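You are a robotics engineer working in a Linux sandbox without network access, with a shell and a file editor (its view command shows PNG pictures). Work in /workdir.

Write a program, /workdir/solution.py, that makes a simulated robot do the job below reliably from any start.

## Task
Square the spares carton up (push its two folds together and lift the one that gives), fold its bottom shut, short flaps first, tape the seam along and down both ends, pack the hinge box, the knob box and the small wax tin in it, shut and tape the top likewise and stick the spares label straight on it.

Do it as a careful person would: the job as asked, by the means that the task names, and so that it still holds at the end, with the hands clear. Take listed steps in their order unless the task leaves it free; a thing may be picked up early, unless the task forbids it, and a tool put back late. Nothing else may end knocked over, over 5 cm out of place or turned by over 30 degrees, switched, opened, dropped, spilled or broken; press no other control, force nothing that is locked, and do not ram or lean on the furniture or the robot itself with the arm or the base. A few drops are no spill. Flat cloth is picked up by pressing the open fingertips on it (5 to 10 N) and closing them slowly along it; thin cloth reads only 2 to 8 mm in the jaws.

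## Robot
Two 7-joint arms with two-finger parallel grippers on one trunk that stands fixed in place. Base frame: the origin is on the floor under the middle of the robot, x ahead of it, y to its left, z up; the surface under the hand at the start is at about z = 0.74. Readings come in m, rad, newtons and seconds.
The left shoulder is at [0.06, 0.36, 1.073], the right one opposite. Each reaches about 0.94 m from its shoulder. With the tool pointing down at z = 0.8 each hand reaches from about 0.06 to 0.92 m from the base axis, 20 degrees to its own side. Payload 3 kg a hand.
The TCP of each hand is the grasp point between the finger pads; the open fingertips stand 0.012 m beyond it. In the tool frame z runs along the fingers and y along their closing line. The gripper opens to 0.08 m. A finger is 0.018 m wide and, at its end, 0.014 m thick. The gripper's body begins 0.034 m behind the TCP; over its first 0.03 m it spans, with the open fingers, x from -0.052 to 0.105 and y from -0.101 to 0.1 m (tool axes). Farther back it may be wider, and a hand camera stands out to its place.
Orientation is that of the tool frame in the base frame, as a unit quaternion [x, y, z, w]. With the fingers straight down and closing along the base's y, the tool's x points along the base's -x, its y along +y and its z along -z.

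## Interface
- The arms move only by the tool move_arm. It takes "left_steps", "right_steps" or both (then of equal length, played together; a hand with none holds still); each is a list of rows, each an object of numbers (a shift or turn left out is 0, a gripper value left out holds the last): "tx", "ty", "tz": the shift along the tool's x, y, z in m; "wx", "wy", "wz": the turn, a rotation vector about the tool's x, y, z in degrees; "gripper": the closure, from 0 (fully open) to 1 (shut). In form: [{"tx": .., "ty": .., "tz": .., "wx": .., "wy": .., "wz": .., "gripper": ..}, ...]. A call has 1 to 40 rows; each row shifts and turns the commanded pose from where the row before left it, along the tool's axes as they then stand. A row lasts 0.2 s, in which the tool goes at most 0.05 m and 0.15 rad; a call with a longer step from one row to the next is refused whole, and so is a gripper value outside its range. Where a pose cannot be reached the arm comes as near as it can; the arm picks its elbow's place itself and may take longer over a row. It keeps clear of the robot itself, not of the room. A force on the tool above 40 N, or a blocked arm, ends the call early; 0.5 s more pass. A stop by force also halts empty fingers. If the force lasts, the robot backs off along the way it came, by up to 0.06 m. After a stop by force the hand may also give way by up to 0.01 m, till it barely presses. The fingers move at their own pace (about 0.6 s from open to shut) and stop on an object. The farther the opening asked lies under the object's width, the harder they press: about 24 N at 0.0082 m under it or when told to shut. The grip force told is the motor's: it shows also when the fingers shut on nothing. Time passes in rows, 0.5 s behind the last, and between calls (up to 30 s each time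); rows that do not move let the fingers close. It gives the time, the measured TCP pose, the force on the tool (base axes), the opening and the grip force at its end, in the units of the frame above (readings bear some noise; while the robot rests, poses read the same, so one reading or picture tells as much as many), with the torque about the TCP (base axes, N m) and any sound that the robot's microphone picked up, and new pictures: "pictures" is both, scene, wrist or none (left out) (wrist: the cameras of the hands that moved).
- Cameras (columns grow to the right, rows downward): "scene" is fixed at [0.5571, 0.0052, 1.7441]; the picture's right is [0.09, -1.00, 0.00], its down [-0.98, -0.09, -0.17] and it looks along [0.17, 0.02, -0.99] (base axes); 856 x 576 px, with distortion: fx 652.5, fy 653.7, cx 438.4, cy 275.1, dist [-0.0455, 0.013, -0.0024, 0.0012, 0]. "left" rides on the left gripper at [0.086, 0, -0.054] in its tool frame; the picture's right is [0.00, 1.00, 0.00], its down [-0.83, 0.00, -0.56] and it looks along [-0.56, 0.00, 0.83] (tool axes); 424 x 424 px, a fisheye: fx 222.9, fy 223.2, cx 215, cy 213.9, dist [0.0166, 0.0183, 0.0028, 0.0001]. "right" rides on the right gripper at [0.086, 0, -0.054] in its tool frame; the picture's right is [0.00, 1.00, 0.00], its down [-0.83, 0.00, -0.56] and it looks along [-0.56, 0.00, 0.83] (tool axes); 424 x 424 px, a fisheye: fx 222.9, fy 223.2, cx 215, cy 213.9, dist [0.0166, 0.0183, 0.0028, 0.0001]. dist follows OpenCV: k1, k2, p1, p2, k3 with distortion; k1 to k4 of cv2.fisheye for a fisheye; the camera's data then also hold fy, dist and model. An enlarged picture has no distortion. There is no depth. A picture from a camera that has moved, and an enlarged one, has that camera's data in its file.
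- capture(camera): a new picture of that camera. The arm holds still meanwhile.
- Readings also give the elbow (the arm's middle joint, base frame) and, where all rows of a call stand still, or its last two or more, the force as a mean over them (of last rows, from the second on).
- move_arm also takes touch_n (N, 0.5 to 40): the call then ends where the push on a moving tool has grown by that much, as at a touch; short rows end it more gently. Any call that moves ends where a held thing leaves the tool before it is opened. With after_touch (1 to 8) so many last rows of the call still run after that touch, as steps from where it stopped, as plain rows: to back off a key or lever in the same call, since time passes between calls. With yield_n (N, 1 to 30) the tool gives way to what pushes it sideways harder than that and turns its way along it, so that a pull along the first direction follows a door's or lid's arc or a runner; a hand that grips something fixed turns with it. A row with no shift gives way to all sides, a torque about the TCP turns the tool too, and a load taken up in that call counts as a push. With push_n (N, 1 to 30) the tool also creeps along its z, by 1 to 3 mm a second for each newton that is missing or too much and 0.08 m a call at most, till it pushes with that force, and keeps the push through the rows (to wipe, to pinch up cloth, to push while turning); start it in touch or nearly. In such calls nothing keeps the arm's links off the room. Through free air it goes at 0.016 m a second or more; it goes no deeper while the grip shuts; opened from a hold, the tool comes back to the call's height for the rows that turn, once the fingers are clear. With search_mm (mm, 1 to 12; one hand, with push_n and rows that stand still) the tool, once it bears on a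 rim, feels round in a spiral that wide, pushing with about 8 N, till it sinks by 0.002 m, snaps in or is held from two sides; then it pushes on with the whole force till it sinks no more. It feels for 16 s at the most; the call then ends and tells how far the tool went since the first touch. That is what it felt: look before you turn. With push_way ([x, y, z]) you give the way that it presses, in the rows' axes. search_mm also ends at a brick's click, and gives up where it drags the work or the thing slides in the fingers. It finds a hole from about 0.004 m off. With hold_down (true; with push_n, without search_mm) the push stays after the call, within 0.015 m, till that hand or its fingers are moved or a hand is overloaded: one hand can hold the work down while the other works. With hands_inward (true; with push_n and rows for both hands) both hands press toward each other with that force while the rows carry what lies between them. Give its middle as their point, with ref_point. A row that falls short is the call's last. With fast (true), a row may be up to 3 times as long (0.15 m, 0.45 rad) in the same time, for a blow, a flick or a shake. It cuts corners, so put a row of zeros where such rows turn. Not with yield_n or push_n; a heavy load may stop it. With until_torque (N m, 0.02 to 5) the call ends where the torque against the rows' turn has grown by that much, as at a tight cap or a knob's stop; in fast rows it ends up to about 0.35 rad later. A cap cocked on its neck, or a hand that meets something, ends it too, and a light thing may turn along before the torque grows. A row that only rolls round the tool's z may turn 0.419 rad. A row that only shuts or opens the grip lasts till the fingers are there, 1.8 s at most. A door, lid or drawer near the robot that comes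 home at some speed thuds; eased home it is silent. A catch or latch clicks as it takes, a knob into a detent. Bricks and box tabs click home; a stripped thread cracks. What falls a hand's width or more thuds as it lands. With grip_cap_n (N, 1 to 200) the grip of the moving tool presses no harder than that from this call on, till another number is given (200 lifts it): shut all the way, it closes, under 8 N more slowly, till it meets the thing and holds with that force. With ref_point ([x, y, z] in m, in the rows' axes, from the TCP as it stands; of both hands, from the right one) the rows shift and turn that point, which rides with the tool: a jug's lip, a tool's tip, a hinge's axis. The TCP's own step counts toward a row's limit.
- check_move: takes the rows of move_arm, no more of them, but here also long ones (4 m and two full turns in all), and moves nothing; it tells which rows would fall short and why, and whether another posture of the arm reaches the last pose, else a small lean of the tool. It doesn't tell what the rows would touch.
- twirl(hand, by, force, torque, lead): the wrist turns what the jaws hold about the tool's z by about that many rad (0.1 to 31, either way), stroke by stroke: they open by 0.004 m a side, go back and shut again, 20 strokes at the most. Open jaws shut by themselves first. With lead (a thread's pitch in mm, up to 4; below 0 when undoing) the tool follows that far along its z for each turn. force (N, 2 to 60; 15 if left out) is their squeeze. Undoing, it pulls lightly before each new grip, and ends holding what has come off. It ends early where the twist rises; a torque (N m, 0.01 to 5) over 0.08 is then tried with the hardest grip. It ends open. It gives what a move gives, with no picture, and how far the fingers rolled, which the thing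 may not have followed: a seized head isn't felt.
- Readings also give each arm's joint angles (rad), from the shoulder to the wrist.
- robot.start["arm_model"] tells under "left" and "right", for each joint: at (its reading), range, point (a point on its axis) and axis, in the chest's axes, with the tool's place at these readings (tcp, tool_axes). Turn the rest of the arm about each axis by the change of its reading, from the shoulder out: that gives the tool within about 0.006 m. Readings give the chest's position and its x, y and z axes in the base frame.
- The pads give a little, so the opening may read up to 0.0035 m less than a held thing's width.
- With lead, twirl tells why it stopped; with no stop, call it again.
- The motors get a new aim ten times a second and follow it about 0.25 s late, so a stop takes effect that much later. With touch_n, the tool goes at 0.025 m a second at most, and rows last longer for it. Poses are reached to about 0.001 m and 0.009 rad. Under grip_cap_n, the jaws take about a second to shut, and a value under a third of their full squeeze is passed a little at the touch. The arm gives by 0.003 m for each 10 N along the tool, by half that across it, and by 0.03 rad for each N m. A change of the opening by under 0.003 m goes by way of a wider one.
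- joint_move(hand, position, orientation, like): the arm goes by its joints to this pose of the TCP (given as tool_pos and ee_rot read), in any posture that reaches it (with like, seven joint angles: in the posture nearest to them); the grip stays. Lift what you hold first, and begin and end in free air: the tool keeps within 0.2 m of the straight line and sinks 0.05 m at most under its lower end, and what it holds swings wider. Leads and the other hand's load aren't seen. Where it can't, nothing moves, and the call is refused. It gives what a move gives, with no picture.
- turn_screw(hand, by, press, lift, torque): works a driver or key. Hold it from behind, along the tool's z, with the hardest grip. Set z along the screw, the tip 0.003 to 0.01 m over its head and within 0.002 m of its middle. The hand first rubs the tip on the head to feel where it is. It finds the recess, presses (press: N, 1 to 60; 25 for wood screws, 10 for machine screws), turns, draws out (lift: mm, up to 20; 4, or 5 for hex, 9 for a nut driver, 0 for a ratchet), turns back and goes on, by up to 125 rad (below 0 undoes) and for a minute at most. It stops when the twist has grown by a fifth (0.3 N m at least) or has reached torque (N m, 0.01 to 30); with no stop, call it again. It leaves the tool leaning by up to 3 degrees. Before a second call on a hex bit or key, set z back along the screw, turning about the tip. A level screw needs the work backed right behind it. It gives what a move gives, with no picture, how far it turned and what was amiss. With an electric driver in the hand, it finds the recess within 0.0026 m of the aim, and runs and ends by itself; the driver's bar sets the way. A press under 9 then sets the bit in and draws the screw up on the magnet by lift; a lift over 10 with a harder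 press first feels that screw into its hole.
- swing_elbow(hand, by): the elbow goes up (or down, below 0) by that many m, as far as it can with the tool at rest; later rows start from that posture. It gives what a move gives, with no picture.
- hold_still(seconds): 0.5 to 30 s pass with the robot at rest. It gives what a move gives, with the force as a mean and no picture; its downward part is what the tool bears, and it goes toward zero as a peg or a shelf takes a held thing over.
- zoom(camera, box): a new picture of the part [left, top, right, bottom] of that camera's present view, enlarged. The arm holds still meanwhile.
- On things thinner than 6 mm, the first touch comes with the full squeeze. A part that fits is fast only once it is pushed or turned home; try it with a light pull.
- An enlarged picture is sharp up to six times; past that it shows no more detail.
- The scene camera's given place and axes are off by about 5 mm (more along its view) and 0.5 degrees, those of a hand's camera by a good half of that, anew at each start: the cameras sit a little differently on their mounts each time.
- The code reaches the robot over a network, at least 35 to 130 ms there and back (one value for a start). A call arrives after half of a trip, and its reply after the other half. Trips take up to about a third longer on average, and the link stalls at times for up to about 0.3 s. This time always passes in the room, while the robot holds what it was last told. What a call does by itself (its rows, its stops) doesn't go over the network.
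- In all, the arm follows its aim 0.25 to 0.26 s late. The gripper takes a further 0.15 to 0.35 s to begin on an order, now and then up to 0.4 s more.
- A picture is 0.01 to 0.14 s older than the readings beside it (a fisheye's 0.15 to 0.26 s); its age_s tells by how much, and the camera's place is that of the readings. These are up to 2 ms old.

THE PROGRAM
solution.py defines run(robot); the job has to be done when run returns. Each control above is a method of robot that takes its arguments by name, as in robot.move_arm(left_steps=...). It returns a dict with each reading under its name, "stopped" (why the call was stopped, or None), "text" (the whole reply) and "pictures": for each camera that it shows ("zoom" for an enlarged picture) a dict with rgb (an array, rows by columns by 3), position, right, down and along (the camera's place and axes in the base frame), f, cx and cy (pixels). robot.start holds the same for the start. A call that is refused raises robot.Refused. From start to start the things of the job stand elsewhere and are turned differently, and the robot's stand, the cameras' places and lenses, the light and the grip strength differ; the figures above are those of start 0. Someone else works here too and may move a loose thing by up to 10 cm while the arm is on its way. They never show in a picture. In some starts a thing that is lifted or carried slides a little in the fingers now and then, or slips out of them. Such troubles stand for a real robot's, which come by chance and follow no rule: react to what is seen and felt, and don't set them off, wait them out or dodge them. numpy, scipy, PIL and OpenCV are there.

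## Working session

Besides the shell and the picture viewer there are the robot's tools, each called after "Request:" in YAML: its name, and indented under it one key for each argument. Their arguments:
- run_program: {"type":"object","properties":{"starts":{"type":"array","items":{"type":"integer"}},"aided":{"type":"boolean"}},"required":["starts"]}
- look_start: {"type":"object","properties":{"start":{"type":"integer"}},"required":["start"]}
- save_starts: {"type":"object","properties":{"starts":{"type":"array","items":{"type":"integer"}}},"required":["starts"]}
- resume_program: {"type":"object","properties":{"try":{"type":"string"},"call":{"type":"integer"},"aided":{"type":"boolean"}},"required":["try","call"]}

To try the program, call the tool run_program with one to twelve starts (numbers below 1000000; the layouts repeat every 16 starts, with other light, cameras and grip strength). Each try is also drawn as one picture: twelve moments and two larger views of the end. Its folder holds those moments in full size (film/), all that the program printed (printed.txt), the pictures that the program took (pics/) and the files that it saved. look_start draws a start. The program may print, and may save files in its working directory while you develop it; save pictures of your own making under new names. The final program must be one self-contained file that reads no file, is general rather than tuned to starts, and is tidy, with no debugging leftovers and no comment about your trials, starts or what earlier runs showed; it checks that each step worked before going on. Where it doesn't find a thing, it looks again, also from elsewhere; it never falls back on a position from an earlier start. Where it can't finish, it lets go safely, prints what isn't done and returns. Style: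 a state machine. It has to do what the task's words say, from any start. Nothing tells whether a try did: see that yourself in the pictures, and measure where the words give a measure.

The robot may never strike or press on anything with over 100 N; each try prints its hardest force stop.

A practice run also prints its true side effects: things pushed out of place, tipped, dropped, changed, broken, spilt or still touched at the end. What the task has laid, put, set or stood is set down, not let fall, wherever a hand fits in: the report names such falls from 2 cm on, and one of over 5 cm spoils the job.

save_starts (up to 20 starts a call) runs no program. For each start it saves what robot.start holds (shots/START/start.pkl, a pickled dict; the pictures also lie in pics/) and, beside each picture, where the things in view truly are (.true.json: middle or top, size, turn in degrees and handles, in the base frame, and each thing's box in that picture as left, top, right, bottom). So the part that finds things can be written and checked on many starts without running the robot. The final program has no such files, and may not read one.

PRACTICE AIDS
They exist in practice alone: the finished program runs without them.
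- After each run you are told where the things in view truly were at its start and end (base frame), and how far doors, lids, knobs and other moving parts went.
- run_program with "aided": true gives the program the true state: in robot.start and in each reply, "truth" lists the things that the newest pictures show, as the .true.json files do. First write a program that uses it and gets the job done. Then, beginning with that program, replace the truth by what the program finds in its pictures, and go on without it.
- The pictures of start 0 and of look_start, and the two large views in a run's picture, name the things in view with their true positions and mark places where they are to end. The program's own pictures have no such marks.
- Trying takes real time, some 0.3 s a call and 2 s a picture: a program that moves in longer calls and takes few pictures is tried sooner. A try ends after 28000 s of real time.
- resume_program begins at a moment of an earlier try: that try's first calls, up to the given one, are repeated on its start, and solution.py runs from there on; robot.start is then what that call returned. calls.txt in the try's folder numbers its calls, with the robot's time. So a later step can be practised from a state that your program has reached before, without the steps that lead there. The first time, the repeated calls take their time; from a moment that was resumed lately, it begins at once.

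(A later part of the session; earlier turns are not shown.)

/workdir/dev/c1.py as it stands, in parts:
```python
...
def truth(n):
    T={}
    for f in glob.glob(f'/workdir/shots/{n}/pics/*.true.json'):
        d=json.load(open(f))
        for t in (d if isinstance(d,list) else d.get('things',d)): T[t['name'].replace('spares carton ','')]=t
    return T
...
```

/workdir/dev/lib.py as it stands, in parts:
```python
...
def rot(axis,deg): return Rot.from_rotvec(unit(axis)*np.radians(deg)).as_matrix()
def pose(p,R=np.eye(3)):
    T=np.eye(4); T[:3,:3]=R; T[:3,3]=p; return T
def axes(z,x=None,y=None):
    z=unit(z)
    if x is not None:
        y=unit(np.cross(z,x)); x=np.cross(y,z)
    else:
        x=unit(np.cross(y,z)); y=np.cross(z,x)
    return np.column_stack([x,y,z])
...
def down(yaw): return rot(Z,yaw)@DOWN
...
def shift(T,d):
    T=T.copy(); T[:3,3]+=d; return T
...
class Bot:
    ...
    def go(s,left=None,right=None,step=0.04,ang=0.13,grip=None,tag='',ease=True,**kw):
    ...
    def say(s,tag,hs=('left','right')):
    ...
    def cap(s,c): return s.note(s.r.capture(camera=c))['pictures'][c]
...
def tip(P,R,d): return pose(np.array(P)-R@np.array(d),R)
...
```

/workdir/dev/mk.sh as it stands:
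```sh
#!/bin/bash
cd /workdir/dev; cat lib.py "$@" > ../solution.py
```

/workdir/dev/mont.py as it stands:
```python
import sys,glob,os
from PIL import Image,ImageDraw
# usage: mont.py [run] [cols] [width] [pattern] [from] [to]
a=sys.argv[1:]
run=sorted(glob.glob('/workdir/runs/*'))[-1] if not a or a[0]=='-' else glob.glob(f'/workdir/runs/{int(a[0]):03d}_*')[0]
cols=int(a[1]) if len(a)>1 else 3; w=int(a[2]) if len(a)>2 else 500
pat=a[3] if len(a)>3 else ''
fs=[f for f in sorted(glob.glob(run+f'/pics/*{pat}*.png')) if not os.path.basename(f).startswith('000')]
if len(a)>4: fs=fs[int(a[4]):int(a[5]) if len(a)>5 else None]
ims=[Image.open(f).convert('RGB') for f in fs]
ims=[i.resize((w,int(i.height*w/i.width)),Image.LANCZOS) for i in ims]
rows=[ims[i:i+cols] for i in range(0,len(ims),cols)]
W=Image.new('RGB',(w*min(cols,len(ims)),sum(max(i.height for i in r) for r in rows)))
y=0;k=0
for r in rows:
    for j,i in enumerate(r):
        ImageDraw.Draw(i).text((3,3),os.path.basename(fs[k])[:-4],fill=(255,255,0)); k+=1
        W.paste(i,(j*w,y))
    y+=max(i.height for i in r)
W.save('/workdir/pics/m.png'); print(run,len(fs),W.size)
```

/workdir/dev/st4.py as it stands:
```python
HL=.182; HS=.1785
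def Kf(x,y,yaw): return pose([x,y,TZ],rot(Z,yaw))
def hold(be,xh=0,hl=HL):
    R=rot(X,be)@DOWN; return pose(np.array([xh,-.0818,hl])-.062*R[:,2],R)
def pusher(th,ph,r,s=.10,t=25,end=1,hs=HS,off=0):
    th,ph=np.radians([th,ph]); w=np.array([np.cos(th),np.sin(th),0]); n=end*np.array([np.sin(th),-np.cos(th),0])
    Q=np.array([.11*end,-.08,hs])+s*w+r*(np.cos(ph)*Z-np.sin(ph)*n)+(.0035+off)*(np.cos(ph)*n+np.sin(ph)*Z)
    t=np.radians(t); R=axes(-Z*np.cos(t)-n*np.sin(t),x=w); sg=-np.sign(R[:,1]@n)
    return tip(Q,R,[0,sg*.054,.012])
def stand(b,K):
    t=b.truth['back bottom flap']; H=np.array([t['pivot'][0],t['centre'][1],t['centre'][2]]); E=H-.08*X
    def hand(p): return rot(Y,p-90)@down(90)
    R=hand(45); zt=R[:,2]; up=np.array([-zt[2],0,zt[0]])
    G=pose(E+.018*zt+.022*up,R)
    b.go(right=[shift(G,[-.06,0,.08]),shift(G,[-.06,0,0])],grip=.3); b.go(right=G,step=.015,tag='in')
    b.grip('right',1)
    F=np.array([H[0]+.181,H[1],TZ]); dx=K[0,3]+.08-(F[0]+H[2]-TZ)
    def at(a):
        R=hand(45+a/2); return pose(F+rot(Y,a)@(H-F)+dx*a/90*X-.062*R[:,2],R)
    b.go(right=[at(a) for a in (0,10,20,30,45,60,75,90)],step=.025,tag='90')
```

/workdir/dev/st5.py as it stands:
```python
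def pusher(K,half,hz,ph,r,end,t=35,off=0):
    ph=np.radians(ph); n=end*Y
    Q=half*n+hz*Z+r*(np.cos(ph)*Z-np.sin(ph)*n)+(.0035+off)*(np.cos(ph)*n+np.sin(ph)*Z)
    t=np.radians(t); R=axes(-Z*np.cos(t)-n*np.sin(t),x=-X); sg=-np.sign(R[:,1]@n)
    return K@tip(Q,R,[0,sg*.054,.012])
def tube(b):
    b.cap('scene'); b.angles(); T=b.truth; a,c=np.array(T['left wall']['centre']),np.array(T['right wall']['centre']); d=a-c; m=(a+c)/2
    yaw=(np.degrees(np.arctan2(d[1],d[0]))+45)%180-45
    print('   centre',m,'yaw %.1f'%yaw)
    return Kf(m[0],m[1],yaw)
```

Request:
resume_program:
  try: "016_start3"
  call: 51
  aided: true

```text
start 3: the program crashed; ended at 79 s after 2 calls; force stops 0; side effects: none; picture: runs/017_start3/film.png
truly, at the start (base frame, m): hinge box middle [0.779, 0.282, 0.755], turned 172.0 degrees; spares carton inside top [0.655, 0.0, 0.823], turned -90.0 degrees; knob box middle [0.597, 0.29, 0.758], turned -70.0 degrees; small wax tin middle [0.757, 0.182, 0.757], turned 26.0 degrees; spares label middle [0.815, -0.4, 0.815], turned -90.0 degrees; spares carton back bottom flap middle [0.609, -0.16, 0.751], turned to 0.0 degrees (shut 90.0, open 0.0); spares carton left bottom flap middle [0.613, 0.03, 0.748], turned to 0.0 degrees (shut 90.0, open 0.0); red tape gun middle [0.635, -0.466, 0.769], turned 82.0 degrees; spares carton back wall middle [0.7, -0.16, 0.751], turned to 178.0 degrees (shut 90.0, open 0.0); spares carton front bottom flap middle [0.609, 0.0, 0.742], turned to 0.0 degrees (shut 90.0, open 0.0); spares carton left wall middle [0.7, 0.03, 0.748], turned to 2.0 degrees (shut 90.0, open 0.0); spares carton back top flap middle [0.791, -0.16, 0.751], turned to 0.0 degrees (shut 90.0, open 0.0);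 label feeder middle [0.841, -0.4, 0.777], turned -90.0 degrees
truly, at the end (base frame, m): spares carton middle [0.561, -0.022, 0.871], turned -92.0 degrees; hinge box middle [0.779, 0.282, 0.755], turned 172.0 degrees; spares carton inside top [0.642, -0.026, 0.916], turned -92.0 degrees; knob box middle [0.597, 0.29, 0.758], turned -70.0 degrees; small wax tin middle [0.757, 0.182, 0.757], turned 26.0 degrees; spares label middle [0.815, -0.4, 0.815], turned -90.0 degrees; spares carton right bottom flap middle [0.641, -0.104, 0.933], turned to 68.6 degrees (shut 90.0, open 0.0); spares carton front bottom flap middle [0.56, -0.022, 0.963], turned to -1.4 degrees (shut 90.0, open 0.0); spares carton right wall middle [0.638, -0.142, 0.871], turned to 87.0 degrees (shut 90.0, open 0.0); spares carton back bottom flap middle [0.73, -0.038, 0.962], turned to -8.9 degrees (shut 90.0, open 0.0); spares carton left bottom flap middle [0.644, 0.045, 0.934], turned to 66.7 degrees (shut 90.0, open 0.0); spares carton back wall middle [0.724, -0.038, 0.871], turned to 93.0 degrees (shut 90.0, open 0.0); spares carton left wall middle [0.647, 0.082, 0.871], turned to 87.0 degrees (shut 90.0, open 0.0); spares carton right top flap middle [0.637, -0.141, 0.784], turned to 1.3 degrees (shut 90.0, open 0.0); spares carton front top flap middle [0.562, -0.022, 0.78], turned to 1.4 degrees (shut 90.0, open 0.0); spares carton back top flap middle [0.724, -0.038, 0.78], turned to -0.0 degrees (shut 90.0, open 0.0)
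truly, parts that move: spares carton back bottom flap turns from 90 (shut) to 0 (open) degrees: 0 at the start, -8.9 to 0 on the way, -8.9 at the end; spares carton left bottom flap turns from 90 (shut) to 0 (open) degrees: 0 at the start, 0 to 128.8 on the way, 66.7 at the end; spares carton back wall turns from 90 (shut) to 0 (open) degrees: 178 at the start, 91.2 to 178 on the way, 93 at the end; spares carton front bottom flap turns from 90 (shut) to 0 (open) degrees: 0 at the start, -2 to 0.1 on the way, -1.4 at the end; spares carton left wall turns from 90 (shut) to 0 (open) degrees: 2 at the start, 2 to 88.8 on the way, 87 at the end; spares carton back top flap turns from 90 (shut) to 0 (open) degrees: 0 at the start, -0.6 to 0.9 on the way, -0 at the end; spares carton right bottom flap turns from 90 (shut) to 0 (open) degrees: -0 at the start, -0 to 131.2 on the way, 68.6 at the end; spares carton right wall turns from 90 (shut) to 0 (open) degrees: 46.4 at the start, 46.4 to 88.8 on the way, 87 at the end
[79] l:[0.6 0.302 1.08 ] e[ 0. 2. -0.] 0.3d F[ 0. 0.2 -0.1] w40.0 r:[ 0.579 -0.199 1.08 ] e[-1. 1. 0.] 0.4d F[-0.3 -0.1 -0.2] w40.1
    bbf=-9 btf=-0 bw=93 fbf=-1 ftf=1 lbf=67 ltf=-1 lw=87 rbf=69 rw=87
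   centre [ 0.6425 -0.03    0.871 ] yaw 87.7
Traceback (most recent call last):
  File "solution.py", line 170, in run
    K=tube(b); y0=np.degrees(np.arctan2(K[1,0],K[0,0]))
  File "solution.py", line 166, in tube
    return Kf(m[0],m[1],yaw)
  File "solution.py", line 138, in Kf
    def Kf(x,y,yaw): return pose([x,y,TZ],rot(Z,yaw))
                                      ^^
NameError: name 'TZ' is not defined. Did you mean: 'Z'?
```

```bash
cd /workdir/dev; echo "TZ=.74" >> lib.py; cat > chk.py <<'EOF'
import ast,builtins,sys
src=open('/workdir/solution.py').read(); t=ast.parse(src)
d=set(dir(builtins))
for n in ast.walk(t):
    if isinstance(n,ast.Name) and not isinstance(n.ctx,ast.Load): d.add(n.id)
    elif isinstance(n,(ast.FunctionDef,ast.ClassDef)): d.add(n.name)
    elif isinstance(n,ast.arg): d.add(n.arg)
    elif isinstance(n,ast.alias): d.add((n.asname or n.name).split('.')[0])
    elif isinstance(n,ast.ExceptHandler) and n.name: d.add(n.name)
bad={(n.id,n.lineno) for n in ast.walk(t) if isinstance(n,ast.Name) and n.id not in d}
if bad: print('UNDEFINED',bad)
EOF
echo 'python3 chk.py' >> mk.sh; ./mk.sh st4.py st5.py e10.py
```

```text
(no output)
```

Request:
resume_program:
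  try: "016_start3"
  call: 51
  aided: true

```text
start 3: the program ran to its end; ended at 98 s after 15 calls; force stops 1, the hardest at 49 N; side effects: sp carton back bottom is still touched; sp carton front bottom is still touched; picture: runs/018_start3/film.png
truly, at the start (base frame, m): hinge box middle [0.779, 0.282, 0.755], turned 172.0 degrees; spares carton inside top [0.655, 0.0, 0.823], turned -90.0 degrees; knob box middle [0.597, 0.29, 0.758], turned -70.0 degrees; small wax tin middle [0.757, 0.182, 0.757], turned 26.0 degrees; spares label middle [0.815, -0.4, 0.815], turned -90.0 degrees; spares carton back bottom flap middle [0.609, -0.16, 0.751], turned to 0.0 degrees (shut 90.0, open 0.0); spares carton left bottom flap middle [0.613, 0.03, 0.748], turned to 0.0 degrees (shut 90.0, open 0.0); red tape gun middle [0.635, -0.466, 0.769], turned 82.0 degrees; spares carton back wall middle [0.7, -0.16, 0.751], turned to 178.0 degrees (shut 90.0, open 0.0); spares carton front bottom flap middle [0.609, 0.0, 0.742], turned to 0.0 degrees (shut 90.0, open 0.0); spares carton left wall middle [0.7, 0.03, 0.748], turned to 2.0 degrees (shut 90.0, open 0.0); spares carton back top flap middle [0.791, -0.16, 0.751], turned to 0.0 degrees (shut 90.0, open 0.0); label feeder middle [0.841, -0.4, 0.777], turned -90.0 degrees
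truly, at the end (base frame, m): spares carton middle [0.642, -0.114, 0.871], turned -3.0 degrees; hinge box middle [0.779, 0.282, 0.755], turned 172.0 degrees; spares carton inside top [0.646, -0.032, 0.916], turned -3.0 degrees; knob box middle [0.597, 0.29, 0.758], turned -70.0 degrees; small wax tin middle [0.757, 0.182, 0.757], turned 26.0 degrees; spares label middle [0.815, -0.4, 0.815], turned -90.0 degrees; spares carton back bottom flap middle [0.65, 0.045, 0.963], turned to 6.6 degrees (shut 90.0, open 0.0); spares carton front bottom flap middle [0.643, -0.11, 0.963], turned to 6.3 degrees (shut 90.0, open 0.0); spares carton back wall middle [0.65, 0.05, 0.872], turned to 90.1 degrees (shut 90.0, open 0.0); spares carton left bottom flap middle [0.572, -0.029, 0.934], turned to 67.2 degrees (shut 90.0, open 0.0); spares carton right bottom flap middle [0.72, -0.036, 0.933], turned to 68.5 degrees (shut 90.0, open 0.0); spares carton front top flap middle [0.642, -0.112, 0.78], turned to 1.5 degrees (shut 90.0, open 0.0); spares carton back top flap middle [0.65, 0.05, 0.781], turned to -0.1 degrees (shut 90.0, open 0.0); spares carton left wall middle [0.535, -0.026, 0.872], turned to 89.9 degrees (shut 90.0, open 0.0); spares carton right wall middle [0.758, -0.037, 0.872], turned to 89.9 degrees (shut 90.0, open 0.0); spares carton left top flap middle [0.534, -0.026, 0.784], turned to -1.4 degrees (shut 90.0, open 0.0)
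truly, parts that move: spares carton back bottom flap turns from 90 (shut) to 0 (open) degrees: 0 at the start, -8.9 to 6.8 on the way, 6.6 at the end; spares carton left bottom flap turns from 90 (shut) to 0 (open) degrees: 0 at the start, 0 to 67.2 on the way, 67.2 at the end; spares carton back wall turns from 90 (shut) to 0 (open) degrees: 178 at the start, 90.1 to 178 on the way, 90.1 at the end; spares carton front bottom flap turns from 90 (shut) to 0 (open) degrees: 0 at the start, -1.4 to 6.7 on the way, 6.3 at the end; spares carton left wall turns from 90 (shut) to 0 (open) degrees: 2 at the start, 2 to 89.9 on the way, 89.9 at the end; spares carton back top flap turns from 90 (shut) to 0 (open) degrees: 0 at the start, -0.1 to 0.3 on the way, -0.1 at the end; spares carton right bottom flap turns from 90 (shut) to 0 (open) degrees: 68.6 at the start, 68.4 to 68.6 on the way, 68.5 at the end; spares carton right wall turns from 90 (shut) to 0 (open) degrees: 87 at the start, 87 to 89.9 on the way, 89.9 at the end
[79] l:[0.6 0.302 1.08 ] e[ 0. 2. -0.] 0.3d F[ 0. 0.2 -0.1] w40.0 r:[ 0.579 -0.199 1.08 ] e[-1. 1. 0.] 0.4d F[-0.3 -0.1 -0.2] w40.1
    bbf=-9 btf=-0 bw=93 fbf=-1 ftf=1 lbf=67 ltf=-1 lw=87 rbf=69 rtf=1 rw=87
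   centre [ 0.6425 -0.03    0.871 ] yaw 87.7
[83] r:[ 0.56 -0.028 1.046] e[-0. -1. -1.] 0.5d F[-0.3 0.8 -0.5] w40.1
[85] r:[ 0.56 -0.028 0.985] e[-0. -1. -2.] 0.5d F[ 0.2 0.3 -0.1] w40.1
[86] grip r:[ 0.56 -0.028 0.985] e[-0. -1. -2.] 0.6d F[-0.6 0. 0.5] w2.9
[90] yaw r:[ 0.64 -0.111 0.987] e[ 0. 1. -0.] 0.3d F[ 0.4 -0.2 -0.6] w2.9
[91] grip r:[ 0.64 -0.111 0.987] e[ 0. 1. -0.] 0.3d F[0.9 0.8 0.3] w40.3
[92] r:[ 0.639 -0.113 1.048] e[-1. -1. 1.] 0.3d F[ 1.2 -0.5 0.1] w40.3
    bbf=-9 btf=0 bw=93 fbf=-1 ftf=1 lbf=67 ltf=-1 lw=87 rbf=68 rtf=1 rw=87
   centre [ 0.639  -0.0325  0.871 ] yaw -0.3
[95] P l:[0.64 0.13 0.956] e[0. 3. 1.] 0.2d F[ 1. -0.2 1.2] w80.1 r:[ 0.638 -0.191 0.955] e[ 0. 1. -1.] 0.4d F[-1. -0.9 0. ] w79.9
[97] (30, 0.055) l:[0.645 0.091 0.957] e[ 5. 17. 6.] 1.9d F[-4.8 30.8 9.7] w77.6 r:[ 0.643 -0.156 0.954] e[ 4. -17. 4.] 1.8d F[ -1.1 -32.1 6.2] w77.3
    bbf=7 btf=0 bw=90 fbf=7 ftf=1 lbf=67 ltf=-1 lw=90 rbf=68 rtf=1 rw=90
   centre [ 0.644 -0.032  0.871] yaw -3.1
[98] (45, 0.055) l:[0.646 0.094 0.957] e[ 7. 32. 14.] 3.0d F[-0.5 9.9 0.7] w79.1 r:[ 0.646 -0.16 0.953] e[ 7. -32. 11.] 2.9d F[-0.2 -9.2 1.6] w79.2 STOP row 3 (left hand): the force on the tool passed its limit at 49
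  RESYNC left [ 0.38  0.36 -0.07  1.96  0.95  0.83 -0.35]
  RESYNC right [ 0.61  0.35 -0.44  2.01  1.04  0.94 -0.47]
    bbf=7 btf=-0 bw=90 fbf=6 ftf=2 lbf=67 ltf=-1 lw=90 rbf=68 rtf=1 rw=90
   centre [ 0.6465 -0.032   0.872 ] yaw -2.6
```

```bash
cd /workdir/dev
tail -16 ../runs/018_start3/calls.txt | tr '\n' ';'; cat >> st5.py <<'EOF'
def flap(K,end,ph,r,t=0,side=1,off=0,x=0,half=.08,hz=None):
    hz=HL if hz is None else hz
    ph,t=np.radians([ph,t]); n=end*Y; m=side*(np.cos(ph)*n+np.sin(ph)*Z)
    Q=x*X+half*n+hz*Z+r*(np.cos(ph)*Z-np.sin(ph)*n)+(.0035*(side>0)+off)*m
    R=axes(-Z*np.cos(t)-n*np.sin(t),x=n)
    return K@tip(Q,R,[-.009*np.sign(R[:,0]@m),0,.012])
EOF
cat > e11.py <<'EOF'
def run(robot):
    b=Bot(robot); K=tube(b); up=[0,0,.06]
    L=flap(K,1,0,.066,0,-1,.008); R=flap(K,-1,0,.045,0,-1,.008)
    b.go(left=[shift(L,up),L],right=[shift(R,up),R],grip=.5,tag='in')
    R=flap(K,-1,-10,.045,0,-1)
    b.go(left=[flap(K,1,p,.066,0,-1) for p in (0,-15,-30)],right=[flap(K,-1,p,.045,0,-1) for p in (0,-10,-12)],step=.01,tag='30'); tube(b)
    b.go(left=[flap(K,1,p,.066,0,-1) for p in (-45,-60)],right=[flap(K,-1,p,.045,0,-1) for p in (-11,-8)],step=.01,tag='60'); tube(b)
    b.go(left=flap(K,1,-60,.066,0,-1,.035),right=flap(K,-1,0,.045,0,-1,.005),step=.01,tag='off')
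    b.go(left=K@pose([0,.03,HL+.075],down(-90)),right=K@pose([0,-.065,HL+.11],down(90)),grip=dict(left=0)); K=tube(b)
    Hd=lambda z: K@pose([0,.02,HS+.0035+.012+z],down(-90))
    R=flap(K,-1,0,.06,35,1,.015)
    b.go(left=Hd(.045),right=[shift(R,up)]); b.go(left=Hd(-.002),right=R,step=.012,tag='hold'); tube(b); b.cap('right')
    for ps in ((0,15),(28,),(38,)):
        b.go(right=[flap(K,-1,p,.06,35) for p in ps],step=.008); b.say(str(ps)); tube(b)
    b.go(left=Hd(.06),step=.015); b.say('left up'); tube(b)
    b.go(left=shift(Hd(.11),[0,.1,0]),grip=.5)
    for ps in ((50,60),(75,),(90,)):
        b.go(right=[flap(K,-1,p,.06,35) for p in ps],step=.008,tag=str(ps)); tube(b)
    b.cap('left')
EOF
./mk.sh st4.py st5.py e11.py
```

```text
51 76.8 s hold_still;52 79.0 s move_arm;53 79.0 s capture;54 83.1 s move_arm;55 84.9 s move_arm;56 86.2 s move_arm;57 89.8 s move_arm;58 91.2 s move_arm;59 92.5 s move_arm;60 92.6 s capture;61 94.8 s move_arm;62 97.1 s move_arm;63 97.2 s capture;64 98.2 s move_arm;65 98.3 s capture;66 98.4 s capture;
```

Request:
resume_program:
  try: "018_start3"
  call: 59
  aided: true

```text
start 3: the program ran to its end; ended at 122 s after 29 calls; force stops 0; side effects: none; picture: runs/019_start3/film.png
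truly, at the start (base frame, m): hinge box middle [0.779, 0.282, 0.755], turned 172.0 degrees; spares carton inside top [0.655, 0.0, 0.823], turned -90.0 degrees; knob box middle [0.597, 0.29, 0.758], turned -70.0 degrees; small wax tin middle [0.757, 0.182, 0.757], turned 26.0 degrees; spares label middle [0.815, -0.4, 0.815], turned -90.0 degrees; spares carton back bottom flap middle [0.609, -0.16, 0.751], turned to 0.0 degrees (shut 90.0, open 0.0); spares carton left bottom flap middle [0.613, 0.03, 0.748], turned to 0.0 degrees (shut 90.0, open 0.0); red tape gun middle [0.635, -0.466, 0.769], turned 82.0 degrees; spares carton back wall middle [0.7, -0.16, 0.751], turned to 178.0 degrees (shut 90.0, open 0.0); spares carton front bottom flap middle [0.609, 0.0, 0.742], turned to 0.0 degrees (shut 90.0, open 0.0); spares carton left wall middle [0.7, 0.03, 0.748], turned to 2.0 degrees (shut 90.0, open 0.0); spares carton back top flap middle [0.791, -0.16, 0.751], turned to 0.0 degrees (shut 90.0, open 0.0); label feeder middle [0.841, -0.4, 0.777], turned -90.0 degrees
truly, at the end (base frame, m): spares carton middle [0.637, -0.039, 0.871], turned 0.0 degrees; hinge box middle [0.779, 0.282, 0.755], turned 172.0 degrees; spares carton inside top [0.637, 0.043, 0.916], turned 0.0 degrees; knob box middle [0.597, 0.29, 0.758], turned -70.0 degrees; small wax tin middle [0.757, 0.182, 0.757], turned 26.0 degrees; spares label middle [0.815, -0.4, 0.815], turned -90.0 degrees; spares carton front bottom flap middle [0.637, -0.038, 0.963], turned to 1.1 degrees (shut 90.0, open 0.0); spares carton back bottom flap middle [0.642, 0.143, 0.958], turned to -26.9 degrees (shut 90.0, open 0.0); spares carton left bottom flap middle [0.567, 0.041, 0.929], turned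 to 74.2 degrees (shut 90.0, open 0.0); spares carton right bottom flap middle [0.714, 0.044, 0.933], turned to 68.3 degrees (shut 90.0, open 0.0); spares carton front top flap middle [0.637, -0.04, 0.78], turned to -0.8 degrees (shut 90.0, open 0.0); spares carton right wall middle [0.751, 0.043, 0.871], turned to 87.8 degrees (shut 90.0, open 0.0); spares carton left wall middle [0.528, 0.043, 0.871], turned to 87.8 degrees (shut 90.0, open 0.0); spares carton right top flap middle [0.751, 0.043, 0.784], turned to 1.2 degrees (shut 90.0, open 0.0); spares carton left top flap middle [0.527, 0.043, 0.784], turned to -1.3 degrees (shut 90.0, open 0.0); red tape gun middle [0.635, -0.466, 0.769], turned 82.0 degrees
truly, parts that move: spares carton back bottom flap turns from 90 (shut) to 0 (open) degrees: 0 at the start, -58.4 to 0 on the way, -26.9 at the end; spares carton left bottom flap turns from 90 (shut) to 0 (open) degrees: 0 at the start, 0 to 89.8 on the way, 74.2 at the end; spares carton back wall turns from 90 (shut) to 0 (open) degrees: 178 at the start, 92.2 to 178 on the way, 92.2 at the end; spares carton front bottom flap turns from 90 (shut) to 0 (open) degrees: 0 at the start, -4.9 to 7.4 on the way, 1.1 at the end; spares carton left wall turns from 90 (shut) to 0 (open) degrees: 2 at the start, 2 to 87.8 on the way, 87.8 at the end; spares carton back top flap turns from 90 (shut) to 0 (open) degrees: 0 at the start, -1.5 to 0.8 on the way, 0.4 at the end; spares carton right bottom flap turns from 90 (shut) to 0 (open) degrees: 68.6 at the start, 68.3 to 89.8 on the way, 68.3 at the end; spares carton right wall turns from 90 (shut) to 0 (open) degrees: 87 at the start, 86.3 to 87.8 on the way, 87.8 at the end
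.21]
    bbf=-27 btf=0 bw=94 fbf=-2 ftf=1 lbf=67 ltf=-1 lw=86 rbf=68 rtf=1 rw=86
   centre [ 0.6415 -0.0355  0.871 ] yaw -0.3
[107] l:[ 0.641 -0.014 0.979] e[-1. 2. 0.] 0.3d F[-0.4 -0.5 0.6] w80.0 r:[ 0.642 -0.149 1.048] e[ 1. -1. 1.] 0.5d F[ 1. 1.1 -0.5] w40.1
[109] hold l:[ 0.641 -0.015 0.934] e[-0. 1. 2.] 0.1d F[0.7 0. 4.7] w79.9 r:[ 0.642 -0.149 0.987] e[ 1. -1. 1.] 0.5d F[-1.1 0.8 -0.3] w40.1
    bbf=-32 btf=0 bw=92 fbf=-2 ftf=1 lbf=88 ltf=-1 lw=88 rbf=88 rtf=1 rw=88
   centre [ 0.64   -0.0365  0.871 ] yaw -0.8
[111] r:[ 0.642 -0.12 0.988] e[ 0. -2. 2.] 0.2d F[ 0.7 -2.8 -0.2] w40.3
[111] (0, 15) l:[ 0.641 -0.015 0.934] e[-1. 1. 2.] 0.1d F[0.3 1.4 2.2] w80.0 r:[ 0.642 -0.12 0.988] e[ 0. -2. 2.] 0.2d F[ 0.7 -2.8 -0.2] w40.3
    bbf=-28 btf=0 bw=92 fbf=7 ftf=1 lbf=89 ltf=-1 lw=88 rbf=89 rtf=1 rw=88
   centre [ 0.64   -0.0305  0.872 ] yaw -0.3
[113] r:[ 0.642 -0.107 0.983] e[ 1. -2. 2.] 0.5d F[-0.9 -2.4 0.1] w40.1
[113] (28,) l:[ 0.641 -0.014 0.934] e[-0. 1. 2.] 0.2d F[0.7 2.1 2.4] w80.0 r:[ 0.642 -0.107 0.983] e[ 1. -2. 2.] 0.5d F[-0.9 -2.4 0.1] w40.1
    bbf=-27 btf=0 bw=92 fbf=7 ftf=1 lbf=90 ltf=-1 lw=88 rbf=90 rtf=1 rw=88
   centre [ 0.6405 -0.017   0.872 ] yaw 0.0
[114] r:[ 0.642 -0.098 0.977] e[ 0. -2. 1.] 0.5d F[ 0.2 -3. 1.1] w40.1
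[114] (38,) l:[ 0.641 -0.014 0.934] e[-0. 1. 2.] 0.1d F[0. 1.5 2.8] w80.0 r:[ 0.642 -0.098 0.977] e[ 0. -2. 1.] 0.5d F[ 0.2 -3. 1.1] w40.1
    bbf=-27 btf=0 bw=92 fbf=6 ftf=1 lbf=89 ltf=-1 lw=88 rbf=89 rtf=1 rw=88
   centre [ 0.64   -0.0055  0.871 ] yaw 0.3
[116] l:[ 0.642 -0.015 0.995] e[0. 1. 1.] 0.2d F[ 0.7 -0.7 -0.6] w80.0
[116] left up l:[ 0.642 -0.015 0.995] e[0. 1. 1.] 0.2d F[ 0.7 -0.7 -0.6] w80.0 r:[ 0.642 -0.097 0.977] e[ 0. -1. 1.] 0.5d F[-0.7 -0.5 -0.9] w40.1
    bbf=-27 btf=0 bw=92 fbf=1 ftf=1 lbf=82 ltf=-1 lw=88 rbf=69 rtf=1 rw=88
   centre [0.64  0.    0.871] yaw 0.0
[118] l:[0.642 0.086 1.044] e[1. 1. 0.] 0.2d F[ 0.7 0. -0.9] w39.9
[119] (50, 60) r:[ 0.642 -0.064 0.97 ] e[0. 1. 0.] 0.5d F[0.6 0.7 0. ] w40.1
    bbf=-27 btf=0 bw=92 fbf=1 ftf=0 lbf=76 ltf=-1 lw=88 rbf=68 rtf=1 rw=88
   centre [0.6395 0.033  0.871 ] yaw 0.0
[121] (75,) r:[ 0.642 -0.058 0.956] e[ 0. -0. 0.] 0.5d F[-0.2 -0.9 -0.7] w40.1
    bbf=-27 btf=0 bw=92 fbf=1 ftf=-0 lbf=74 ltf=-1 lw=88 rbf=68 rtf=1 rw=88
   centre [0.6395 0.039  0.871 ] yaw 0.0
[122] (90,) r:[ 0.641 -0.056 0.94 ] e[-0. -1. -0.] 0.5d F[-0.3 -0.8 0.2] w40.1
    bbf=-27 btf=0 bw=92 fbf=1 ftf=-1 lbf=74 ltf=-1 lw=88 rbf=68 rtf=1 rw=88
   centre [0.6395 0.043  0.871 ] yaw 0.0
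```

```bash
cd /workdir; head -16 runs/019_start3/printed.txt; python3 dev/mont.py 19 3 600 '' 3 9
```

```text
    bbf=-9 bw=93 fbf=-1 ftf=1 lbf=67 ltf=-1 lw=87 rbf=68 rtf=1 rw=87
   centre [ 0.64  -0.032  0.871] yaw -0.5
[99] in l:[0.64 0.031 0.999] e[-1. 0. -1.] 0.5d F[-0.7 -0.1 0.6] w40.0 r:[ 0.64 -0.095 0.978] e[ 1. -0. -1.] 0.2d F[ 0.4 -0.2 -0.4] w40.1
[100] 30 l:[0.641 0.07 0.993] e[-0. -2. 2.] 0.4d F[-0.4 -3.1 3.5] w40.0 r:[ 0.64 -0.11 0.978] e[ 1. 2. -1.] 0.2d F[0.7 4.2 0.7] w40.1
    bbf=-30 btf=1 bw=93 fbf=-5 ftf=1 lbf=67 ltf=-1 lw=87 rbf=68 rtf=1 rw=87
   centre [ 0.6405 -0.0355  0.872 ] yaw -0.3
[102] 60 l:[0.642 0.095 0.969] e[ 1. -1. 2.] 0.2d F[-1.7 -2.3 4.3] w40.1 r:[ 0.64 -0.108 0.977] e[ 0. 2. -2.] 0.1d F[ 0.2 2.4 -1.7] w40.1
    bbf=-58 btf=-2 bw=94 fbf=-5 ftf=1 lbf=67 ltf=-1 lw=86 rbf=68 rtf=1 rw=86
   centre [ 0.641  -0.0355  0.873 ] yaw -0.8
[104] off l:[0.642 0.078 0.996] e[ 1. -1. -1.] 0.4d F[-0.9 -0.8 0.6] w40.0 r:[ 0.639 -0.096 0.978] e[-0. 2. -1.] 0.2d F[ 0.1 0.6 -0.3] w40.1
[105] l:[0.642 0.021 0.995] e[ 1. 23. -2.] 0.4d F[ 0.4 -0.3 -0.5] w80.0 r:[ 0.64 -0.095 1.025] e[ 0. 2. -7.] 0.2d F[1.3 0.6 0. ] w40.1
  RESYNC left [ 2.72 -1.02 -1.76  1.58 -1.02  1.41 -0.52]
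  RESYNC right [ 0.74  0.33 -0.35  1.77  0.12  1.06 -1.21]
    bbf=-27 btf=0 bw=94 fbf=-2 ftf=1 lbf=67 ltf=-1 lw=86 rbf=68 rtf=1 rw=86
   centre [ 0.6415 -0.0355  0.871 ] yaw -0.3
[107] l:[ 0.641 -0.014 0.979] e[-1. 2. 0.] 0.3d F[-0.4 -0.5 0.6] w80.0 r:[ 0.642 -0.149 1.048] e[ 1. -1. 1.] 0.5d F[ 1. 1.1 -0.5] w40.1
/workdir/runs/019_start3 6 (1800, 1003)
```

View /workdir/pics/m.png

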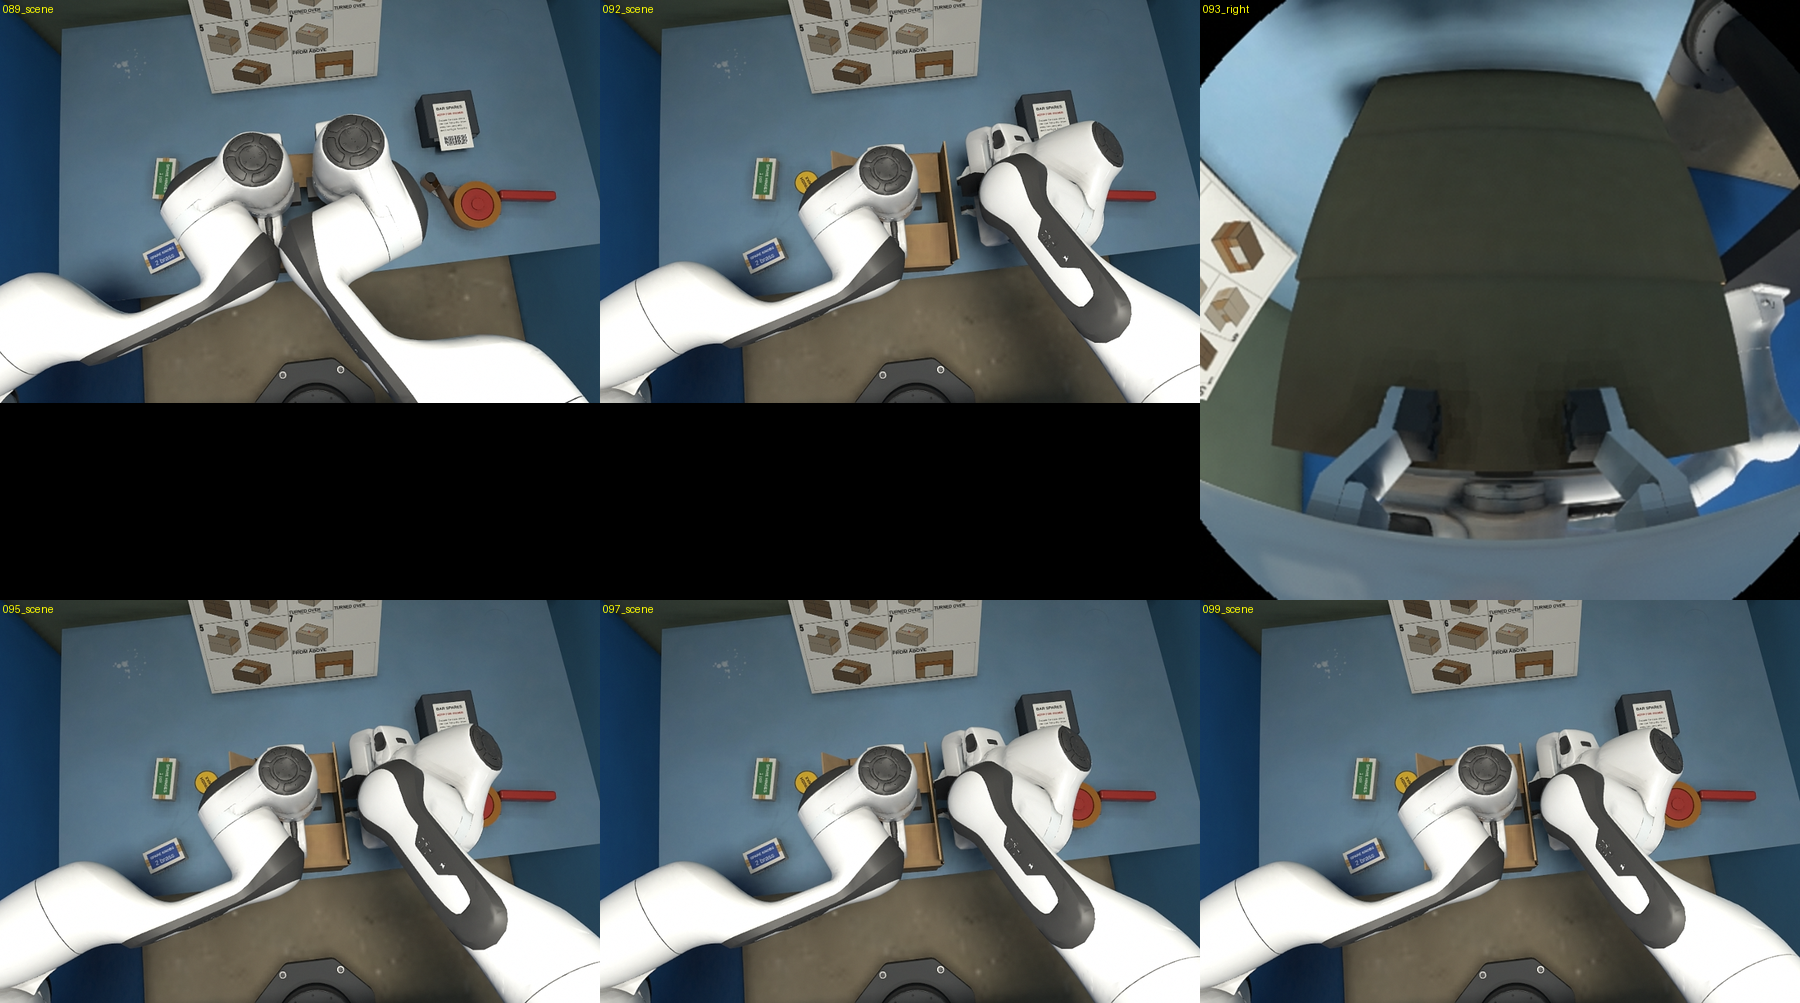

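```bash
cd /workdir/dev; cat >> st5.py <<'EOF'
def rim(K,end,ph,rho,t=32,x=0,half=.08,hz=None,dx=0):
    hz=HL if hz is None else hz
    ph,t=np.radians([ph,t]); n=end*Y; m=np.cos(ph)*n+np.sin(ph)*Z
    Q=x*X+half*n+hz*Z+rho*(np.cos(ph)*Z-np.sin(ph)*n)+.002*m
    return K@tip(Q,axes(-Z*np.cos(t)-n*np.sin(t),x=n),[dx,0,.012])
EOF
cat > e11.py <<'EOF'
def run(robot):
    b=Bot(robot); K=tube(b); up=[0,0,.06]
    L=flap(K,1,0,.066,12,-1,.008); R=flap(K,-1,0,.045,8,-1,.012)
    b.go(left=[shift(L,up),L],right=[shift(R,up),R],grip=.5,tag='in')
    b.go(left=[flap(K,1,p,.066,12,-1) for p in (0,-15,-30,-45,-65)],right=[flap(K,-1,p,.045,8,-1) for p in (2,-5,-6,-6,-5)],step=.012,tag='60'); tube(b)
    b.go(left=flap(K,1,-65,.066,12,-1,.04),right=flap(K,-1,0,.045,8,-1,.008),step=.012,tag='off')
    b.go(right=K@pose([0,-.068,HL+.105],rot(X,10)@down(90))); b.go(right=rim(K,-1,0,.095),left=K@pose([0,.03,HL+.075],down(-90)),grip=dict(left=0)); K=tube(b)
    Hd=lambda z: K@pose([0,.02,HS+.0035+.012+z],down(-90))
    b.go(left=[Hd(.045),Hd(-.003)],step=.012,tag='hold'); K=tube(b)
    ph=b.truth['front bottom flap']['now']
    for p,rho in ((ph,.077),(12,.076),(24,.076),(34,.076)):
        b.go(right=rim(K,-1,p,rho),step=.006); b.say(str(p)); tube(b)
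    b.go(right=flap(K,-1,42,.07,32),step=.006); b.say('42'); tube(b)
    b.go(left=Hd(.06),step=.015); b.say('left up'); tube(b)
    b.go(left=shift(Hd(.11),[0,.1,0]),grip=.5)
    for ps in ((50,60),(75,),(90,)):
        b.go(right=[flap(K,-1,p,.066,32) for p in ps],step=.008,tag=str(ps)); tube(b)
    b.cap('left')
EOF
./mk.sh st4.py st5.py e11.py
```

```text
(no output)
```

Request:
resume_program:
  try: "018_start3"
  call: 59
  aided: true

```text
start 3: the program ran to its end; ended at 123 s after 30 calls; force stops 0; side effects: sp carton front bottom is still touched; picture: runs/020_start3/film.png
truly, at the start (base frame, m): hinge box middle [0.779, 0.282, 0.755], turned 172.0 degrees; spares carton inside top [0.655, 0.0, 0.823], turned -90.0 degrees; knob box middle [0.597, 0.29, 0.758], turned -70.0 degrees; small wax tin middle [0.757, 0.182, 0.757], turned 26.0 degrees; spares label middle [0.815, -0.4, 0.815], turned -90.0 degrees; spares carton back bottom flap middle [0.609, -0.16, 0.751], turned to 0.0 degrees (shut 90.0, open 0.0); spares carton left bottom flap middle [0.613, 0.03, 0.748], turned to 0.0 degrees (shut 90.0, open 0.0); red tape gun middle [0.635, -0.466, 0.769], turned 82.0 degrees; spares carton back wall middle [0.7, -0.16, 0.751], turned to 178.0 degrees (shut 90.0, open 0.0); spares carton front bottom flap middle [0.609, 0.0, 0.742], turned to 0.0 degrees (shut 90.0, open 0.0); spares carton left wall middle [0.7, 0.03, 0.748], turned to 2.0 degrees (shut 90.0, open 0.0); spares carton back top flap middle [0.791, -0.16, 0.751], turned to 0.0 degrees (shut 90.0, open 0.0); label feeder middle [0.841, -0.4, 0.777], turned -90.0 degrees
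truly, at the end (base frame, m): spares carton middle [0.639, -0.03, 0.871], turned -1.0 degrees; hinge box middle [0.779, 0.282, 0.755], turned 172.0 degrees; spares carton inside top [0.64, 0.052, 0.916], turned -1.0 degrees; knob box middle [0.597, 0.29, 0.758], turned -70.0 degrees; small wax tin middle [0.757, 0.182, 0.757], turned 26.0 degrees; spares label middle [0.815, -0.4, 0.815], turned -90.0 degrees; spares carton front bottom flap middle [0.639, -0.017, 0.961], turned to 18.4 degrees (shut 90.0, open 0.0); spares carton back bottom flap middle [0.647, 0.153, 0.958], turned to -29.1 degrees (shut 90.0, open 0.0); spares carton left bottom flap middle [0.572, 0.051, 0.92], turned to 88.1 degrees (shut 90.0, open 0.0); spares carton right bottom flap middle [0.716, 0.053, 0.929], turned to 74.9 degrees (shut 90.0, open 0.0); spares carton front top flap middle [0.639, -0.031, 0.78], turned to -1.6 degrees (shut 90.0, open 0.0); spares carton left wall middle [0.531, 0.053, 0.871], turned to 87.6 degrees (shut 90.0, open 0.0); spares carton right wall middle [0.755, 0.051, 0.871], turned to 87.6 degrees (shut 90.0, open 0.0); spares carton right top flap middle [0.754, 0.051, 0.784], turned to 1.2 degrees (shut 90.0, open 0.0); spares carton left top flap middle [0.53, 0.053, 0.784], turned to -1.3 degrees (shut 90.0, open 0.0); red tape gun middle [0.635, -0.466, 0.769], turned 82.0 degrees
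truly, parts that move: spares carton back bottom flap turns from 90 (shut) to 0 (open) degrees: 0 at the start, -62.6 to 0 on the way, -29.1 at the end; spares carton left bottom flap turns from 90 (shut) to 0 (open) degrees: 0 at the start, 0 to 91.3 on the way, 88.1 at the end; spares carton back wall turns from 90 (shut) to 0 (open) degrees: 178 at the start, 92.4 to 178 on the way, 92.4 at the end; spares carton front bottom flap turns from 90 (shut) to 0 (open) degrees: 0 at the start, -9.4 to 40.1 on the way, 18.4 at the end; spares carton left wall turns from 90 (shut) to 0 (open) degrees: 2 at the start, 2 to 87.6 on the way, 87.6 at the end; spares carton back top flap turns from 90 (shut) to 0 (open) degrees: 0 at the start, 0 to 3.6 on the way, 2.6 at the end; spares carton right bottom flap turns from 90 (shut) to 0 (open) degrees: 68.4 at the start, 68.3 to 91 on the way, 74.9 at the end; spares carton right wall turns from 90 (shut) to 0 (open) degrees: 87.1 at the start, 86.4 to 87.6 on the way, 87.6 at the end
.2 -0.6 3.8] w80.0 r:[ 0.64 -0.12 1.015] e[0. 2. 6.] 0.3d F[-2.4 0.4 16.1] w40.0
    bbf=-33 btf=1 bw=92 fbf=-1 ftf=1 lbf=91 ltf=-1 lw=88 rbf=91 rtf=1 rw=88
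   centre [ 0.641  -0.0315  0.871 ] yaw -0.8
[109] r:[ 0.64 -0.104 1.014] e[ 0. -0. 7.] 0.3d F[-2.6 -1.6 13.8] w40.0
[109] 12 l:[ 0.644 -0.008 0.931] e[3. 0. 0.] 0.5d F[0.9 0.6 2.8] w80.0 r:[ 0.64 -0.104 1.014] e[ 0. -0. 7.] 0.3d F[-2.6 -1.6 13.8] w40.0
    bbf=-33 btf=1 bw=92 fbf=10 ftf=1 lbf=91 ltf=-1 lw=88 rbf=91 rtf=1 rw=88
   centre [ 0.641 -0.031  0.871] yaw -0.5
[111] r:[ 0.64 -0.087 1.009] e[0. 2. 7.] 0.4d F[-2. 0.9 16. ] w40.0
[111] 24 l:[ 0.644 -0.008 0.931] e[3. 0. 0.] 0.5d F[ 0.7 -1.4 1.8] w80.1 r:[ 0.64 -0.087 1.009] e[0. 2. 7.] 0.4d F[-2. 0.9 16. ] w40.0
    bbf=-33 btf=1 bw=92 fbf=22 ftf=1 lbf=91 ltf=-1 lw=88 rbf=91 rtf=1 rw=88
   centre [ 0.641 -0.031  0.871] yaw -0.5
[112] r:[ 0.641 -0.076 1. ] e[1. 1. 3.] 0.4d F[0. 1.1 9.7] w40.1
[112] 34 l:[ 0.644 -0.008 0.931] e[3. 0. 0.] 0.5d F[ 0.6 -0.1 2.6] w80.0 r:[ 0.641 -0.076 1. ] e[1. 1. 3.] 0.4d F[0. 1.1 9.7] w40.1
    bbf=-33 btf=1 bw=92 fbf=34 ftf=1 lbf=91 ltf=-1 lw=88 rbf=91 rtf=1 rw=88
   centre [ 0.641  -0.0315  0.871 ] yaw -0.8
[114] r:[ 0.641 -0.082 0.985] e[ 1. -0. 3.] 0.3d F[-0.2 -1.6 7.6] w40.1
[114] 42 l:[ 0.644 -0.008 0.931] e[2. 1. 0.] 0.5d F[-0.8 1.1 3.2] w80.1 r:[ 0.641 -0.082 0.985] e[ 1. -0. 3.] 0.3d F[-0.2 -1.6 7.6] w40.1
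    bbf=-34 btf=1 bw=92 fbf=40 ftf=1 lbf=91 ltf=-1 lw=88 rbf=91 rtf=1 rw=88
   centre [ 0.641  -0.0315  0.871 ] yaw -0.8
[116] l:[ 0.643 -0.008 0.981] e[ 2. 3. -13.] 2.6d F[ 2.6 1.4 -24.3] w80.1
[116] left up l:[ 0.643 -0.008 0.981] e[ 2. 3. -13.] 2.6d F[ 2.6 1.4 -24.3] w80.1 r:[ 0.642 -0.082 0.994] e[ 2. -1. 12.] 1.3d F[-3.1 -2.5 26.1] w40.1
    bbf=-30 btf=3 bw=92 fbf=21 ftf=-0 lbf=88 ltf=-1 lw=88 rbf=77 rtf=1 rw=88
   centre [ 0.642  -0.0095  0.871 ] yaw -0.8
[118] l:[0.642 0.088 1.043] e[ 1. -0. -1.] 0.5d F[-0.2 0.4 -0.2] w40.2
[120] (50, 60) r:[ 0.64 -0.054 0.971] e[-0. 1. -2.] 0.3d F[ 0.1 -1.2 0.5] w40.1
    bbf=-29 btf=3 bw=92 fbf=18 ftf=-1 lbf=88 ltf=-1 lw=88 rbf=75 rtf=1 rw=88
   centre [0.642 0.03  0.871] yaw -0.5
[121] (75,) r:[ 0.641 -0.046 0.955] e[ 0. 2. -2.] 0.3d F[-0.5 -1.1 1.5] w40.1
    bbf=-29 btf=3 bw=92 fbf=18 ftf=-2 lbf=88 ltf=-1 lw=88 rbf=75 rtf=1 rw=88
   centre [0.643 0.043 0.871] yaw -0.5
[123] (90,) r:[ 0.642 -0.042 0.938] e[ 1. 2. -2.] 0.3d F[-0.1 -0.4 1.3] w40.0
    bbf=-29 btf=3 bw=92 fbf=18 ftf=-2 lbf=88 ltf=-1 lw=88 rbf=75 rtf=1 rw=88
   centre [0.643 0.052 0.871] yaw -0.5
```

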